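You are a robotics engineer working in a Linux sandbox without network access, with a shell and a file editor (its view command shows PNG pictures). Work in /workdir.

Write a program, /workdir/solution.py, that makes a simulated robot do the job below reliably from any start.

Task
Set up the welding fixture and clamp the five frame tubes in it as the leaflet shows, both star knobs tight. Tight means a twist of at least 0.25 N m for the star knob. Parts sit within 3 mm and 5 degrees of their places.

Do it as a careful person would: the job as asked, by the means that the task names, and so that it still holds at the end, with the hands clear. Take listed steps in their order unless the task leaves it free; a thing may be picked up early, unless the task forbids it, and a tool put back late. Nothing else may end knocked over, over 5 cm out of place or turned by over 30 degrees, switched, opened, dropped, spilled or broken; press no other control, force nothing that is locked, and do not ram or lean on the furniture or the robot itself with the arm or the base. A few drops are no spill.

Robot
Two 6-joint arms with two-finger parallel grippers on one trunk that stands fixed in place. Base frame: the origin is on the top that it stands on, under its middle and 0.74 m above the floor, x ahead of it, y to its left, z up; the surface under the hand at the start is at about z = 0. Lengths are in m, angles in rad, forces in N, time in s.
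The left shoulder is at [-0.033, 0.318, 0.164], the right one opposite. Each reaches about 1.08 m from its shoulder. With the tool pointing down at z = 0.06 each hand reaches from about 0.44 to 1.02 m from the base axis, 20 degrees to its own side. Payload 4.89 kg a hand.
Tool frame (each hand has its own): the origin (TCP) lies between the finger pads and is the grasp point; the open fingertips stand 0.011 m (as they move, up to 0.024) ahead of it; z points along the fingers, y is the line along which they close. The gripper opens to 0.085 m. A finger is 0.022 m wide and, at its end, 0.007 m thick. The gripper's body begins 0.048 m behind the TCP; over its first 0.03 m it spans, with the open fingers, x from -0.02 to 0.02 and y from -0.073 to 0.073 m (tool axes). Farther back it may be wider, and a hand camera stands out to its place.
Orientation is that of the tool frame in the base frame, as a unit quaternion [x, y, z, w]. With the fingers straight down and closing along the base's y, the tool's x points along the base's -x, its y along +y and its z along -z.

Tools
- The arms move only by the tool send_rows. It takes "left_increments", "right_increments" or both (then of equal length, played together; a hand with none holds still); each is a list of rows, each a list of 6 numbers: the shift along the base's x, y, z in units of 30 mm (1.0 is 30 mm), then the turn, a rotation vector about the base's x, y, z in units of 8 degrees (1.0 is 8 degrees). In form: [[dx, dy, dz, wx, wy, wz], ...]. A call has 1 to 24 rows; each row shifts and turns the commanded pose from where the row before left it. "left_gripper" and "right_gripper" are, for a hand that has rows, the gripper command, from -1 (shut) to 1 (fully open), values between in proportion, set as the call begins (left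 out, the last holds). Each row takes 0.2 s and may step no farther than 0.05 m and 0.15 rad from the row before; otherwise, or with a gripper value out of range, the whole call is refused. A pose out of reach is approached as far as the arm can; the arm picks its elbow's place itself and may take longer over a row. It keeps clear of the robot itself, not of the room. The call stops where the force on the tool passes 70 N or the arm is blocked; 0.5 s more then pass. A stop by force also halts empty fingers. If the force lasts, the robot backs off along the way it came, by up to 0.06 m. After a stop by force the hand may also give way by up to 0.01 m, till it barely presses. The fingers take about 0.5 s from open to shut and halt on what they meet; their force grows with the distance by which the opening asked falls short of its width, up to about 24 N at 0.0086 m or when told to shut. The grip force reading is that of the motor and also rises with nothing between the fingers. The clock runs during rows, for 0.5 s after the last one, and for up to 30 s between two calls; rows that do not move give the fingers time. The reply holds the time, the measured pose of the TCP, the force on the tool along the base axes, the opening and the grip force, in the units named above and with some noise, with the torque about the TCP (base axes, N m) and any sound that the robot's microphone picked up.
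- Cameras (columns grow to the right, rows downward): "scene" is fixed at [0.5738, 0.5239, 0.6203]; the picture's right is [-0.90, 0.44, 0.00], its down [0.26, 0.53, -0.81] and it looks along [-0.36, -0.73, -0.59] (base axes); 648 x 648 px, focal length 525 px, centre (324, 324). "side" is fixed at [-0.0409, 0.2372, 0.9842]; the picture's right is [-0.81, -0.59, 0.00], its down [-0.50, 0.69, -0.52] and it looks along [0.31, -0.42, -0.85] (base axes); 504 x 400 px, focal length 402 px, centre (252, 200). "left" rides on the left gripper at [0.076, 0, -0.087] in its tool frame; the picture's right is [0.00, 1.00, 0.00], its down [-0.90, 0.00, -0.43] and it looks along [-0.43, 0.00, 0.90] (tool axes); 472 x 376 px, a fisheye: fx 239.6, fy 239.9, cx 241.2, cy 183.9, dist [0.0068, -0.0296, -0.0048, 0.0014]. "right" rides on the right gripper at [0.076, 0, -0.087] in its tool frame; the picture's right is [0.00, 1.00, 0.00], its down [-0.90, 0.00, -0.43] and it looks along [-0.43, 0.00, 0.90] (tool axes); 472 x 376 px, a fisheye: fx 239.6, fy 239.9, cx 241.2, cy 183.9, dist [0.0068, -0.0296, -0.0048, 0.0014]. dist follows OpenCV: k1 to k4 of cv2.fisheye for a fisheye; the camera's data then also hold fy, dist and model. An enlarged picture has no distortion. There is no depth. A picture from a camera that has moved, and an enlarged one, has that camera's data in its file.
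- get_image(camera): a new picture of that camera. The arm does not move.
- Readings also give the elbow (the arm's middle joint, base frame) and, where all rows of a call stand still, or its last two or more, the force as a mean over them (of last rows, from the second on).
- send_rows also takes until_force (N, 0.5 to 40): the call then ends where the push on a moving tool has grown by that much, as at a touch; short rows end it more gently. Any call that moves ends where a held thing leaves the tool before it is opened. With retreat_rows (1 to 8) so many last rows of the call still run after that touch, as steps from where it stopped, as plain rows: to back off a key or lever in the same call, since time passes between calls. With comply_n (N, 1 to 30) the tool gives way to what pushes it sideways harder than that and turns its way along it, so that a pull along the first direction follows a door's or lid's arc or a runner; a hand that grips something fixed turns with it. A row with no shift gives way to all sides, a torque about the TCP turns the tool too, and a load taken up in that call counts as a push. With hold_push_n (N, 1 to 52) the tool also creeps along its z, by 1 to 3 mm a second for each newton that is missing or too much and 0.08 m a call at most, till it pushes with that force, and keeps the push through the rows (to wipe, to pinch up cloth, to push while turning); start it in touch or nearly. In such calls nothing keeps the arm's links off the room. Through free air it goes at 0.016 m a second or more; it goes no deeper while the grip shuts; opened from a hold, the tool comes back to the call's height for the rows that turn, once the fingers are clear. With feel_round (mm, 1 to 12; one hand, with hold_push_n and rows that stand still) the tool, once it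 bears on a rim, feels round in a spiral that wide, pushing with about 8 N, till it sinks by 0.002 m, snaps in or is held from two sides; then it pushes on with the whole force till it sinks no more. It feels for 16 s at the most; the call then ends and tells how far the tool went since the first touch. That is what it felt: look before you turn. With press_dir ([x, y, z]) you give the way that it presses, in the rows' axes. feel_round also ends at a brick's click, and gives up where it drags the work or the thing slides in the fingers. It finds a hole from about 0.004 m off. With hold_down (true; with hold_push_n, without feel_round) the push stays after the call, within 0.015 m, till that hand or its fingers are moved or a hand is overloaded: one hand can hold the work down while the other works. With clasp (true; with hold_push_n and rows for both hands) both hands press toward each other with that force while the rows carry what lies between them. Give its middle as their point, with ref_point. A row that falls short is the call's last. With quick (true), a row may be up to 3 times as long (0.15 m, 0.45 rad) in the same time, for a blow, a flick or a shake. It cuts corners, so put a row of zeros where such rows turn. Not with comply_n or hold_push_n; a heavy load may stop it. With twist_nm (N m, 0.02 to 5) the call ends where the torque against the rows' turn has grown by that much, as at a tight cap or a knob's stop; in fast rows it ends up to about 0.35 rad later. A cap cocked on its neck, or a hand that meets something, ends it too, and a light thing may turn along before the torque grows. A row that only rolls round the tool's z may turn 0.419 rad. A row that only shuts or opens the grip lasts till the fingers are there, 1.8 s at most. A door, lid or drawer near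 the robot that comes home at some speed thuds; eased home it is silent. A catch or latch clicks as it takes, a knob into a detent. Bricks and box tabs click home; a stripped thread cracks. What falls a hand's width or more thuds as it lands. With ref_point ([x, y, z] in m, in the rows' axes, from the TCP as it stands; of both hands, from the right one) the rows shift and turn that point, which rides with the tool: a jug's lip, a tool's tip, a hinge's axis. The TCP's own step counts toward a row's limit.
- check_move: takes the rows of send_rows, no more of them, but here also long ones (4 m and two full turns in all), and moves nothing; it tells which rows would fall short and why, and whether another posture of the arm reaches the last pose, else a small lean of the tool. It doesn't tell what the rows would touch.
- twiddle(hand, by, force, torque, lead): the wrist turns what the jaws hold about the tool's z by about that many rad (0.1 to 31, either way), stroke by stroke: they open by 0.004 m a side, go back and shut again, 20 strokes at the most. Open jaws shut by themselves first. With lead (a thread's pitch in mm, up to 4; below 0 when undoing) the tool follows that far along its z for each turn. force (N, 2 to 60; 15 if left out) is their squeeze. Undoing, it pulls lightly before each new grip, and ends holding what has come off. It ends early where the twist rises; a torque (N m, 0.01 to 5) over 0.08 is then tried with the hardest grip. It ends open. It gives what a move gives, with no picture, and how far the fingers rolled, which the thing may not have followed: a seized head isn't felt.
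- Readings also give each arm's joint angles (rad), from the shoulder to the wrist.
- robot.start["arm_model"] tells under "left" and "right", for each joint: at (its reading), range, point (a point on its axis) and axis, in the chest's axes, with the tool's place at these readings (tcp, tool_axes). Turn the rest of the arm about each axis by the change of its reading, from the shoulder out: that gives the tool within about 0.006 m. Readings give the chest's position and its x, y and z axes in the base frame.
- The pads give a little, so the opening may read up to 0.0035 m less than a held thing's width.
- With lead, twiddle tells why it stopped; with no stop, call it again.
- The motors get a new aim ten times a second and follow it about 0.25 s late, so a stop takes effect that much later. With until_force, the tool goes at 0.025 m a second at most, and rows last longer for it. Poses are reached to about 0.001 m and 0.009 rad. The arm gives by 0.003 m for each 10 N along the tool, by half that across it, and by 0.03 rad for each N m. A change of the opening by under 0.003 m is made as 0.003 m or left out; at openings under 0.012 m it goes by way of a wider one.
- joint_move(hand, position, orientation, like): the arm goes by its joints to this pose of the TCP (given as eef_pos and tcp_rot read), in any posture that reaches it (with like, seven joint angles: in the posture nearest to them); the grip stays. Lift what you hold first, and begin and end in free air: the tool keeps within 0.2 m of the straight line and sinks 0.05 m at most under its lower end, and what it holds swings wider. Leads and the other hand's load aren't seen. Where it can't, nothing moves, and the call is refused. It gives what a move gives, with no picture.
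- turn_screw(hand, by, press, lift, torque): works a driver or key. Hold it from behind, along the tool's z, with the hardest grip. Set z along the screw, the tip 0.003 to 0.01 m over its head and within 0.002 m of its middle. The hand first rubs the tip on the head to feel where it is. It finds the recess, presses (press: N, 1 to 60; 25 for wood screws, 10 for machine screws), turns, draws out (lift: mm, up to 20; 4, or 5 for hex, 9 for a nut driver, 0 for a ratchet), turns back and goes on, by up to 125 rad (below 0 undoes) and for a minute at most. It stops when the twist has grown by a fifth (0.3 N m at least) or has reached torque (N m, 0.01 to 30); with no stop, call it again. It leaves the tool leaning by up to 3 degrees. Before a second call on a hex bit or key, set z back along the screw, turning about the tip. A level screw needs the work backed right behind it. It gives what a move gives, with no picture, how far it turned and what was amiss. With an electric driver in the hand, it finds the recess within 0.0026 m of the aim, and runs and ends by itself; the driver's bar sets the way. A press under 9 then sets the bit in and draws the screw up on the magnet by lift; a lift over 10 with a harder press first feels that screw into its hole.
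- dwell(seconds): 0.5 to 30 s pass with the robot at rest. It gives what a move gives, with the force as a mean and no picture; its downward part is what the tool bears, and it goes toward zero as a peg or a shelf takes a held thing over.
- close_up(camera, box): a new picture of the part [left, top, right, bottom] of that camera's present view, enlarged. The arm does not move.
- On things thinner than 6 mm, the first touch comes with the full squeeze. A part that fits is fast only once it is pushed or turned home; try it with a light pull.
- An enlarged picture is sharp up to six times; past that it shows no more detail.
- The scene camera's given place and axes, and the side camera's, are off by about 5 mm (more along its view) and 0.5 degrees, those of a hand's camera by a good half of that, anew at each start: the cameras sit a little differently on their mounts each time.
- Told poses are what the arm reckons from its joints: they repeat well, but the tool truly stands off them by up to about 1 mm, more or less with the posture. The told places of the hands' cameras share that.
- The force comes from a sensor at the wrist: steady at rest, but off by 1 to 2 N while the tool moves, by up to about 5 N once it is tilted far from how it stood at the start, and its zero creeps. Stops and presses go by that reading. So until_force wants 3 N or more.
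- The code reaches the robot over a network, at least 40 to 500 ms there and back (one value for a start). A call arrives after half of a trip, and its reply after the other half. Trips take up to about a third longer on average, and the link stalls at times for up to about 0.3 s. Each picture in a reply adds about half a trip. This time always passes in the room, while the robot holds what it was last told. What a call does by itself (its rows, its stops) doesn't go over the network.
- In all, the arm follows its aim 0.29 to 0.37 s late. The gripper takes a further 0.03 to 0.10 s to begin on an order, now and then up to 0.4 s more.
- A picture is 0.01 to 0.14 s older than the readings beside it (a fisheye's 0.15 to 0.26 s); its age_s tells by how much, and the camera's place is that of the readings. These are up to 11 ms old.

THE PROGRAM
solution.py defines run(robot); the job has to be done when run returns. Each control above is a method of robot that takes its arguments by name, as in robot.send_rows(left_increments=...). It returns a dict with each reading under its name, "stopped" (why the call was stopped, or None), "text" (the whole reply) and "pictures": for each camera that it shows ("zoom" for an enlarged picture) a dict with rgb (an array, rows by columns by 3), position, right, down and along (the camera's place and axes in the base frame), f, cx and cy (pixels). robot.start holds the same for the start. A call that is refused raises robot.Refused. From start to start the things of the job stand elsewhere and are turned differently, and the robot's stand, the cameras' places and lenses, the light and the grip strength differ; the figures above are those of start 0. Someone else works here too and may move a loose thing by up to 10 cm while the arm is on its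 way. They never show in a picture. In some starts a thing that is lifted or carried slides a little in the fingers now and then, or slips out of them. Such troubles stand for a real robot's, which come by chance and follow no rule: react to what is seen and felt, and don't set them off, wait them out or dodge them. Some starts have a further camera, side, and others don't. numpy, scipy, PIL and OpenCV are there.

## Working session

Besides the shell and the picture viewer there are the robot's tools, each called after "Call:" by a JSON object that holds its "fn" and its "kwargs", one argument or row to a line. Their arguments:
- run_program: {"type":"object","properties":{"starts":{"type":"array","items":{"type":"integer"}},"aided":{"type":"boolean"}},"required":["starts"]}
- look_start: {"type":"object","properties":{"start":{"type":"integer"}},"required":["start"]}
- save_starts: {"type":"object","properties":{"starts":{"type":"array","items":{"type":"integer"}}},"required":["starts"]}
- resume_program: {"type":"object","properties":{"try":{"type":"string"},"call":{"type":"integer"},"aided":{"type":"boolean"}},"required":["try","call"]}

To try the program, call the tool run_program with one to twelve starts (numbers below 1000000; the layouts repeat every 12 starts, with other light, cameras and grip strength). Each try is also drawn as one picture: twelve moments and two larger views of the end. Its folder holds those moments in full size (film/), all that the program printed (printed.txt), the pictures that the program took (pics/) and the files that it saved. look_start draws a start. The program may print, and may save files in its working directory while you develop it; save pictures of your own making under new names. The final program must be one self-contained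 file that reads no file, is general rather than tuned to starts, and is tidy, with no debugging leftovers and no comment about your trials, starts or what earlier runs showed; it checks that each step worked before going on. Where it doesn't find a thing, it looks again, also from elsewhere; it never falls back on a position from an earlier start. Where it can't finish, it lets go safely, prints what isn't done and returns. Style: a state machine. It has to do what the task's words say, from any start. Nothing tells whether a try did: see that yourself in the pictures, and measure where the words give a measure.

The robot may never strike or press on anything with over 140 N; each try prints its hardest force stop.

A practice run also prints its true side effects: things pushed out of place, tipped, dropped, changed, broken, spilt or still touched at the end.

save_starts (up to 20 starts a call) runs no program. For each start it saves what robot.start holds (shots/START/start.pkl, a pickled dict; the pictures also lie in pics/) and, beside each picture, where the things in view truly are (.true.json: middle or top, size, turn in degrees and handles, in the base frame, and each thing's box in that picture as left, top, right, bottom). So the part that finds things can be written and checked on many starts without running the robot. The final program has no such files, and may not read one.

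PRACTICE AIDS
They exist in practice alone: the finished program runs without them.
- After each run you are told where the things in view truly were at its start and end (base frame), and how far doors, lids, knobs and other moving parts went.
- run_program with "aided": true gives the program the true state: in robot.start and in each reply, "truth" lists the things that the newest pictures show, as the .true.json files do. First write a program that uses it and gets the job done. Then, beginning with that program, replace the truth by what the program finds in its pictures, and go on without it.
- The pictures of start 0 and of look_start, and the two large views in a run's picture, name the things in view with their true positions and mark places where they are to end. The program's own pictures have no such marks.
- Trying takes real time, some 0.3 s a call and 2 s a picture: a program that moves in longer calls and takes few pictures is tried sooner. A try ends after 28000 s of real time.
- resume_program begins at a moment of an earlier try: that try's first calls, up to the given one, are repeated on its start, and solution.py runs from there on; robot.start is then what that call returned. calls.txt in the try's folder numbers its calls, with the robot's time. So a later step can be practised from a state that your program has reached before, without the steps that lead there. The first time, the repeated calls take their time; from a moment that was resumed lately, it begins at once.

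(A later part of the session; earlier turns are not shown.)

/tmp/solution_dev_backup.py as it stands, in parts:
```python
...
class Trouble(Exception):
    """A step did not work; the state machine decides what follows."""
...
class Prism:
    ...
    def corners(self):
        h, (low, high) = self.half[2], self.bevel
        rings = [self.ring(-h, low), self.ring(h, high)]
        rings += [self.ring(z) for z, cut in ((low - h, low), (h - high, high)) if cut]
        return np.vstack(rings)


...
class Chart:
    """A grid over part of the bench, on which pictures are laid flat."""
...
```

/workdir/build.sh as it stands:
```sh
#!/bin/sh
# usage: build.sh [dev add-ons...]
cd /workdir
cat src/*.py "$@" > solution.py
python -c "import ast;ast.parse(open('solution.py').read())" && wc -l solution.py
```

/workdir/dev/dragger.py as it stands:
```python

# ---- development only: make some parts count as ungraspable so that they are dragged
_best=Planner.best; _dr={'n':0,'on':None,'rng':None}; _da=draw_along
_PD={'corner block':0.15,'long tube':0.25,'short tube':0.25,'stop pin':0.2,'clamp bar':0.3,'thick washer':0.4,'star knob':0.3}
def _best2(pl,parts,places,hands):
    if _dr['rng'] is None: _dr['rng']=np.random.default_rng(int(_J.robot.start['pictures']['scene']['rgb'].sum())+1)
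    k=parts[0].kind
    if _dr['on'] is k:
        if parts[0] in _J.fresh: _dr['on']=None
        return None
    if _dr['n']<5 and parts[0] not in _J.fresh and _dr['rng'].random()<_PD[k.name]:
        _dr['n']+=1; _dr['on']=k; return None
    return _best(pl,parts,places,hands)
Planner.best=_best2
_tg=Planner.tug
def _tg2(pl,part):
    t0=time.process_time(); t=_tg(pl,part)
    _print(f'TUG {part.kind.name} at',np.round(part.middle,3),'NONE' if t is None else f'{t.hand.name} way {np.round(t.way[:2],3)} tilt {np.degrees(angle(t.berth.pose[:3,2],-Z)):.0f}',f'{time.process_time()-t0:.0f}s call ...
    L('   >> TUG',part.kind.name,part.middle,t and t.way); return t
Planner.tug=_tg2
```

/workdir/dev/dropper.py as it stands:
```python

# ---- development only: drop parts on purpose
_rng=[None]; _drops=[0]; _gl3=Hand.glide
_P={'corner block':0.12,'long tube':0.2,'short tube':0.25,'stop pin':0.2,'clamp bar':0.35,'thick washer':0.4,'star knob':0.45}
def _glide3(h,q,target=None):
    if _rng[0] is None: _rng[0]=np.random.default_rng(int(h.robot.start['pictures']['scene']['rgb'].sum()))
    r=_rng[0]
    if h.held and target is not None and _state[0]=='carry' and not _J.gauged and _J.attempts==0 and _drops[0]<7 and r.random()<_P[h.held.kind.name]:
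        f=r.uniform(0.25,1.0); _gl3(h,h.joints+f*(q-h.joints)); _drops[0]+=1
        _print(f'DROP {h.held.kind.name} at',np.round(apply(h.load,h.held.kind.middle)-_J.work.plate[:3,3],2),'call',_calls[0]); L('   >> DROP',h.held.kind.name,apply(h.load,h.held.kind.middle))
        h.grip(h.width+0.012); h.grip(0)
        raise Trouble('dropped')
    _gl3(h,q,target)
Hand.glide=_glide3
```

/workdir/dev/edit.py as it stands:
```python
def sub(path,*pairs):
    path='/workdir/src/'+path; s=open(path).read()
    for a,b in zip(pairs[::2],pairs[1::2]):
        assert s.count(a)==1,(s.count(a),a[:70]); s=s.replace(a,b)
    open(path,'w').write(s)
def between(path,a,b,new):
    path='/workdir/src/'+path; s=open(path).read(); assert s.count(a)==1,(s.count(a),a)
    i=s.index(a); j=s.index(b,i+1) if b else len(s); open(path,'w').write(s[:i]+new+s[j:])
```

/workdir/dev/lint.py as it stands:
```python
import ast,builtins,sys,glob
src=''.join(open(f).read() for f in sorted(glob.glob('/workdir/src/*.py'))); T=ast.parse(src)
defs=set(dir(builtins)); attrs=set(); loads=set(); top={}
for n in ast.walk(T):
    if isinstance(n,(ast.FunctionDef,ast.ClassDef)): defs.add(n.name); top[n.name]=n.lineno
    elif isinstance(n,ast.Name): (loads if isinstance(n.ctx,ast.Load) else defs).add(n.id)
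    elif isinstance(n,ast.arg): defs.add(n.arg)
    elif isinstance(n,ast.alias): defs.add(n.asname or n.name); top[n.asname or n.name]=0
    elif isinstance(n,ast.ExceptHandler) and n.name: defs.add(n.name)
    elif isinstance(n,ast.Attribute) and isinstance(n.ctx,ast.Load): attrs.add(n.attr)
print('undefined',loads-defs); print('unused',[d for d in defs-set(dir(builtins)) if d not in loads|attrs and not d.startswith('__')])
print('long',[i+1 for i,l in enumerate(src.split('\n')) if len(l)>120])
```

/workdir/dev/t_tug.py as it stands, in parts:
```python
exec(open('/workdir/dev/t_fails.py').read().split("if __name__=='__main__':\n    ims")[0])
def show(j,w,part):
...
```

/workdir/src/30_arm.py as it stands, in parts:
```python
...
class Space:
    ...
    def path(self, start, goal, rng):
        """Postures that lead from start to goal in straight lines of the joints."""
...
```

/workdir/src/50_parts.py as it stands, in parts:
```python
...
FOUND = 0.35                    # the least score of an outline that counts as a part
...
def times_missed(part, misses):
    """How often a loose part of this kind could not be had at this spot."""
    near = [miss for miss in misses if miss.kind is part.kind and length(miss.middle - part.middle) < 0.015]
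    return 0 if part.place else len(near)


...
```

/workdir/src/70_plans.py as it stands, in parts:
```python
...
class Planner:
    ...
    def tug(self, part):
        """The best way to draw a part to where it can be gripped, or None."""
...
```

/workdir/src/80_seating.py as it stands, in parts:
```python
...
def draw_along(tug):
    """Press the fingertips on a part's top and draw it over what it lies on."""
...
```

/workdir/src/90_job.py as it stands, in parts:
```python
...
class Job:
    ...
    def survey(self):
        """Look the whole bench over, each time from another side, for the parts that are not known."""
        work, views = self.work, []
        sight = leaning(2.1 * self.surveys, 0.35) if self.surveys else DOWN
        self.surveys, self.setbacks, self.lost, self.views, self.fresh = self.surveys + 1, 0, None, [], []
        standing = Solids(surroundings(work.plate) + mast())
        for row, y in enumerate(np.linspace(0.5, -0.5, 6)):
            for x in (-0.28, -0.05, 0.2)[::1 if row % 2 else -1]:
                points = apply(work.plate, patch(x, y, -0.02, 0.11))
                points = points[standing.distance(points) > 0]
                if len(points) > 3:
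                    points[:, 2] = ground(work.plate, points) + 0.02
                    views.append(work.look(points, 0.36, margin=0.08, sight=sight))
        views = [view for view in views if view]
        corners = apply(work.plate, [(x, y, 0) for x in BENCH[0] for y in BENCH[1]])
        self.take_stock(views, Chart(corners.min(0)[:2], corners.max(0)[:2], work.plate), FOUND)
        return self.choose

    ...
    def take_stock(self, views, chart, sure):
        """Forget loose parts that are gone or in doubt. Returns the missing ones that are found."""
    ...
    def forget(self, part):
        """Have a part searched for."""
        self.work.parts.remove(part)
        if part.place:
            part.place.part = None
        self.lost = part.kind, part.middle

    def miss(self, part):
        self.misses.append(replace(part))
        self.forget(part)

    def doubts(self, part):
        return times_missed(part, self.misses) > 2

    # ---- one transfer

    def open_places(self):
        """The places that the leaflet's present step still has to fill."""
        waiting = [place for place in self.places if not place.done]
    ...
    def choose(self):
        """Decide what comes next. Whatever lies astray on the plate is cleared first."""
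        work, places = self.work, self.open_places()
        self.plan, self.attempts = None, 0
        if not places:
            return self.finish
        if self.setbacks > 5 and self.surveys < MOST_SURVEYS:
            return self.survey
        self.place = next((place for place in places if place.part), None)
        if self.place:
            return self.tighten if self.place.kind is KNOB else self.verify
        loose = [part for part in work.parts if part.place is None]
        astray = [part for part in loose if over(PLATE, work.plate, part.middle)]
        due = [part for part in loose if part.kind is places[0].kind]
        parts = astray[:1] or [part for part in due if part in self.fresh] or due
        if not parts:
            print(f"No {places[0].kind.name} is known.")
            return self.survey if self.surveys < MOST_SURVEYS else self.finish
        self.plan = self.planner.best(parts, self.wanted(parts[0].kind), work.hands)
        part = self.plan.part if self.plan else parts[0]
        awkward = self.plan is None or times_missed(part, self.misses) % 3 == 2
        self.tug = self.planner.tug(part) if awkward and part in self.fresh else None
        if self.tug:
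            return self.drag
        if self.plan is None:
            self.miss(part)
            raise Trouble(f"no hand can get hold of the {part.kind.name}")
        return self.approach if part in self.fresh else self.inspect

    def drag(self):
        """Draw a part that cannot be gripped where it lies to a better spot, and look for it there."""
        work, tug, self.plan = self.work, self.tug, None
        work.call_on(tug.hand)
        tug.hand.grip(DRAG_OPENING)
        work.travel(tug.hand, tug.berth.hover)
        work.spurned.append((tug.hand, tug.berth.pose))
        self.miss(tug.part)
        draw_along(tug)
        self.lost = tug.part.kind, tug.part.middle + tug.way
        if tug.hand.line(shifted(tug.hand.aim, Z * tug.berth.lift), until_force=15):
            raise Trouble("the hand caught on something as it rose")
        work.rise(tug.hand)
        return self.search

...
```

```bash
cd /workdir && python - <<'EOF'
import sys; sys.path.insert(0,'/workdir/dev')
from edit import *
sub('90_job.py',
'''        self.take_stock(views, Chart(corners.min(0)[:2], corners.max(0)[:2], work.plate), FOUND)
''',
'''        self.trust(self.take_stock(views, Chart(corners.min(0)[:2], corners.max(0)[:2], work.plate), FOUND))
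''',
'''    def miss(self, part):
        self.misses.append(replace(part))
        self.forget(part)

    def doubts(self, part):
        return times_missed(part, self.misses) > 2
''',
'''    def miss(self, part):
        """Have a part searched for, and hold it against its spot that it could not be had there."""
        self.misses.append(replace(part))
        self.forget(part)

    def doubts(self, part):
        return times_missed(part, self.misses) > 2

    def trust(self, parts):
        self.misses = [miss for miss in self.misses if not any(times_missed(part, [miss]) for part in parts)]
''',
'''        awkward = self.plan is None or times_missed(part, self.misses) % 3 == 2
        self.tug = self.planner.tug(part) if awkward and part in self.fresh else None
        if self.tug:
            return self.drag
        if self.plan is None:
            self.miss(part)
            raise Trouble(f"no hand can get hold of the {part.kind.name}")
        return self.approach if part in self.fresh else self.inspect
''',
'''        if part not in self.fresh:
            if self.plan is None:
                self.forget(part)
            return self.inspect if self.plan else self.search
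        awkward = self.plan is None or times_missed(part, self.misses) % 3 == 2
        self.tug = self.planner.tug(part) if awkward else None
        if self.plan is None and self.tug is None:
            self.miss(part)
            raise Trouble(f"no hand can get hold of the {part.kind.name}")
        return self.drag if self.tug else self.approach
''',
'''        draw_along(tug)
        self.lost = tug.part.kind, tug.part.middle + tug.way
''',
'''        draw_along(tug)
        self.trust([tug.part])
        self.lost, self.troubles = (tug.part.kind, tug.part.middle + tug.way), self.troubles + 1
''')
EOF
./build.sh && python dev/lint.py; grep -n -A12 "^drag" runs/026_start62/trace.txt | cut -c1-260 | head -60
```

```text
2492 solution.py
undefined set()
unused ['_']
long []
107:drag call 215 clock 442.7
108-      218 send_rows {'right_gripper': -0.86} [-0.2179 -0.7951  0.3917] F [ 0.  -0.1 -0.3] T [-0.01 -0.01  0.03] w 0.0053 
109-      222 send_rows {'until_force': 4} [0.1375 0.0754 0.0698] F [ 0.2 -0.1  0.1] T [-0.01  0.02  0.04] w 0.0053 
110-      223 send_rows {'until_force': 3} [0.1373 0.0756 0.0633] F [-0.1  0.   0.5] T [-0.01 -0.03  0.04] w 0.0053 stopped in row 9 (right hand): TOUCH
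111-      224 send_rows {'hold_push_n': 6, 'press_dir': [0, 0, -1]} [0.1374 0.0758 0.0632] F [-0.6 -0.9  5.4] T [-0.08 -0.05  0.04] w 0.0053 
112-      225 send_rows {'until_force': 15, 'hold_push_n': 6, 'press_dir': [0, 0, -1]} [0.1527 0.0754 0.0609] F [-0.8 -0.6  1.6] T [-0.09 -0.06  0.02] w 0.0056 
113-      226 send_rows {'until_force': 15} [0.1526 0.0752 0.0963] F [ 0.  -0.4 -0.5] T [ 0.04 -0.02  0.01] w 0.0053 
114-      227 send_rows {'until_force': 25} [0.1523 0.0753 0.1161] F [-0.2  0.6 -0.4] T [-0.11 -0.05  0.02] w 0.0053 
115-search call 227 clock 482.1
116-      228 send_rows {'right_gripper': 1.0} [0.1523 0.0753 0.1162] F [-0.3  0.9 -0.6] T [-0.15 -0.06  0.01] w 0.0851 
117-   stock v50-53 2s gone []
118-   found corner block 0.95 [0.116 0.069 0.026] up [0.2  0.2  0.96] truth_err [-0.8  0.1 -0.1] tilt 17 
119-choose call 241 clock 506.9
--
122:drag call 241 clock 506.9
123-      245 send_rows {'left_gripper': -0.86} [-0.2177  0.7945  0.3921] F [1.  0.3 0.2] T [-0.01  0.15  0.  ] w 0.0064 
124-      248 send_rows {'until_force': 4} [0.0918 0.0477 0.0701] F [0.5 0.7 0.7] T [-0.09  0.07  0.01] w 0.0064 
125-      249 send_rows {'until_force': 3} [0.0922 0.047  0.0626] F [0.9 0.4 0. ] T [-0.09  0.12  0.02] w 0.0067 stopped in row 11 (left hand): TOUCH
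126-      250 send_rows {'hold_push_n': 6, 'press_dir': [0, 0, -1]} [0.0922 0.0469 0.0623] F [ 1.7 -1.2  5.6] T [-0.08  0.14  0.02] w 0.0067 
127-      251 send_rows {'until_force': 15, 'hold_push_n': 6, 'press_dir': [0, 0, -1]} [0.1021 0.0578 0.0624] F [-0.6 -1.5  5.3] T [-0.05  0.2   0.01] w 0.0067 
128-      252 send_rows {'until_force': 15} [0.1024 0.0585 0.0967] F [ 0.7  0.4 -0.3] T [-0.05  0.1  -0.03] w 0.0064 
129-      253 send_rows {'until_force': 25} [0.1025 0.0589 0.1667] F [ 0.9  0.1 -0.1] T [-0.01  0.12 -0.02] w 0.0064 
130-search call 253 clock 548.8
131-      254 send_rows {'left_gripper': 1.0} [0.1025 0.0589 0.167 ] F [1.  0.  0.3] T [ 0.01  0.14 -0.01] w 0.0851 
132-   stock v54-57 1s gone []
133-   found corner block 0.90 [0.126 0.08  0.026] up [0.2  0.2  0.96] truth_err [ 0.7  0.2 -0.1] tilt 17 
134-choose call 266 clock 570.5
--
170:drag call 311 clock 676.7
171-      314 send_rows {'left_gripper': -0.86} [-0.2175  0.7944  0.3925] F [ 1.3  0.6 -0.2] T [-0.07  0.19  0.  ] w 0.0067 
172-      317 send_rows {'until_force': 4} [0.2277 0.0889 0.0538] F [ 1.4 -0.1  0.2] T [0.02 0.2  0.  ] w 0.0067 
173-      318 send_rows {'until_force': 3} [0.2278 0.0888 0.0487] F [ 0.6 -0.3  1.4] T [0.04 0.1  0.01] w 0.0067 stopped in row 9 (left hand): TOUCH
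174-      319 send_rows {'hold_push_n': 8, 'press_dir': [0, 0, -1]} [0.2279 0.0888 0.0486] F [-0.6  0.8  7. ] T [0.13 0.11 0.01] w 0.0064 
175-      320 send_rows {'until_force': 15, 'hold_push_n': 8, 'press_dir': [0, 0, -1]} [0.2186 0.0791 0.0485] F [2.9 4.  9.3] T [ 0.03 -0.01  0.03] w 0.0067 
176-      321 send_rows {'until_force': 15} [0.2167 0.0788 0.0824] F [ 0.8  0.5 -0.3] T [-0.05  0.12 -0.01] w 0.0067 
177-      322 send_rows {'until_force': 25} [0.2168 0.0789 0.1125] F [ 0.8  0.1 -0.5] T [ 0.    0.12 -0.02] w 0.0067 
178-search call 322 clock 715.2
179-      323 send_rows {'left_gripper': 1.0} [0.2169 0.0788 0.1123] F [ 0.8  0.2 -0.5] T [-0.02  0.12 -0.02] w 0.0851 
180-   stock v65-68 10s gone []
181-   found long tube 0.81 [0.222 0.083 0.013] up [0. 1. 0.] truth_err [-0.2  0.9 -0.5] tilt 0 
182-choose call 335 clock 737.0
--
185:drag call 335 clock 737.0
186-      338 send_rows {'right_gripper': -0.86} [-0.2178 -0.7946  0.3914] F [ 0.1  0.1 -0.5] T [-0.03  0.    0.  ] w 0.0067 
187-      342 send_rows {'until_force': 4} [0.2195 0.08   0.0537] F [-0.6  0.6  0.2] T [-0.11 -0.09  0.02] w 0.0067 
188-      343 send_rows {'until_force': 3} [0.2196 0.0797 0.0491] F [0.  0.2 0.7] T [-0.03 -0.03  0.02] w 0.0067 stopped in row 8 (right hand): TOUCH
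189-      344 send_rows {'hold_push_n': 8, 'press_dir': [0, 0, -1]} [0.2196 0.0797 0.049 ] F [-1.3 -1.7  8.3] T [-0.12 -0.03  0.03] w 0.0067 
190-      345 send_rows {'until_force': 15, 'hold_push_n': 8, 'press_dir': [0, 0, -1]} [0.2098 0.0708 0.0489] F [3.2 3.2 8.5] T [-0.12 -0.04  0.01] w 0.0064 
191-      346 send_rows {'until_force': 15} [0.2081 0.0691 0.0811] F [ 0.2  0.4 -0.9] T [-0.09  0.02 -0.01] w 0.0067 
192-      347 send_rows {'until_force': 25} [0.2081 0.0691 0.1115] F [ 0.   0.  -0.2] T [-0.03  0.    0.  ] w 0.0067 
193-search call 347 clock 786.6
194-      348 send_rows {'right_gripper': 1.0} [0.2081 0.0691 0.1113] F [ 0.2  0.1 -0.3] T [-0.04  0.02 -0.01] w 0.0851 
195-   stock v69-72 2s gone []
196-   found long tube 0.85 [0.212 0.074 0.013] up [0. 1. 0.] truth_err [-1.4 -0.5 -0.5] tilt 0 
197-choose call 361 clock 811.7
--
236:drag call 402 clock 882.1
237-      405 send_rows {'left_gripper': -0.86} [-0.2175  0.7942  0.3924] F [0.5 0.7 0.3] T [-0.07  0.09 -0.01] w 0.0059 
238-      410 send_rows {'until_force': 4} [ 0.2323 -0.2586  0.0539] F [-0.5  0.3  0.7] T [-0.03 -0.08 -0.01] w 0.0059 
239-      411 send_rows {'until_force': 3} [ 0.2322 -0.2585  0.0482] F [0.1 0.4 0.8] T [-0.05  0.03  0.02] w 0.0059 stopped in row 10 (left hand): TOUCH
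```

```bash
cd /workdir && cat > dev/opt3.py <<'EOF'
cv2.setNumThreads(1)
_P.update({'corner block':0.08,'long tube':0.1,'short tube':0.1,'stop pin':0.3,'clamp bar':0.25,'thick washer':0.4,'star knob':0.6})
_PD.update({'corner block':0.0,'long tube':0.05,'short tube':0.1,'stop pin':0.1,'clamp bar':0.15,'thick washer':0.2,'star knob':0.2})
EOF
./build.sh dev/trace.py dev/dropper.py dev/dragger.py dev/opt3.py
```

```text
2635 solution.py
```

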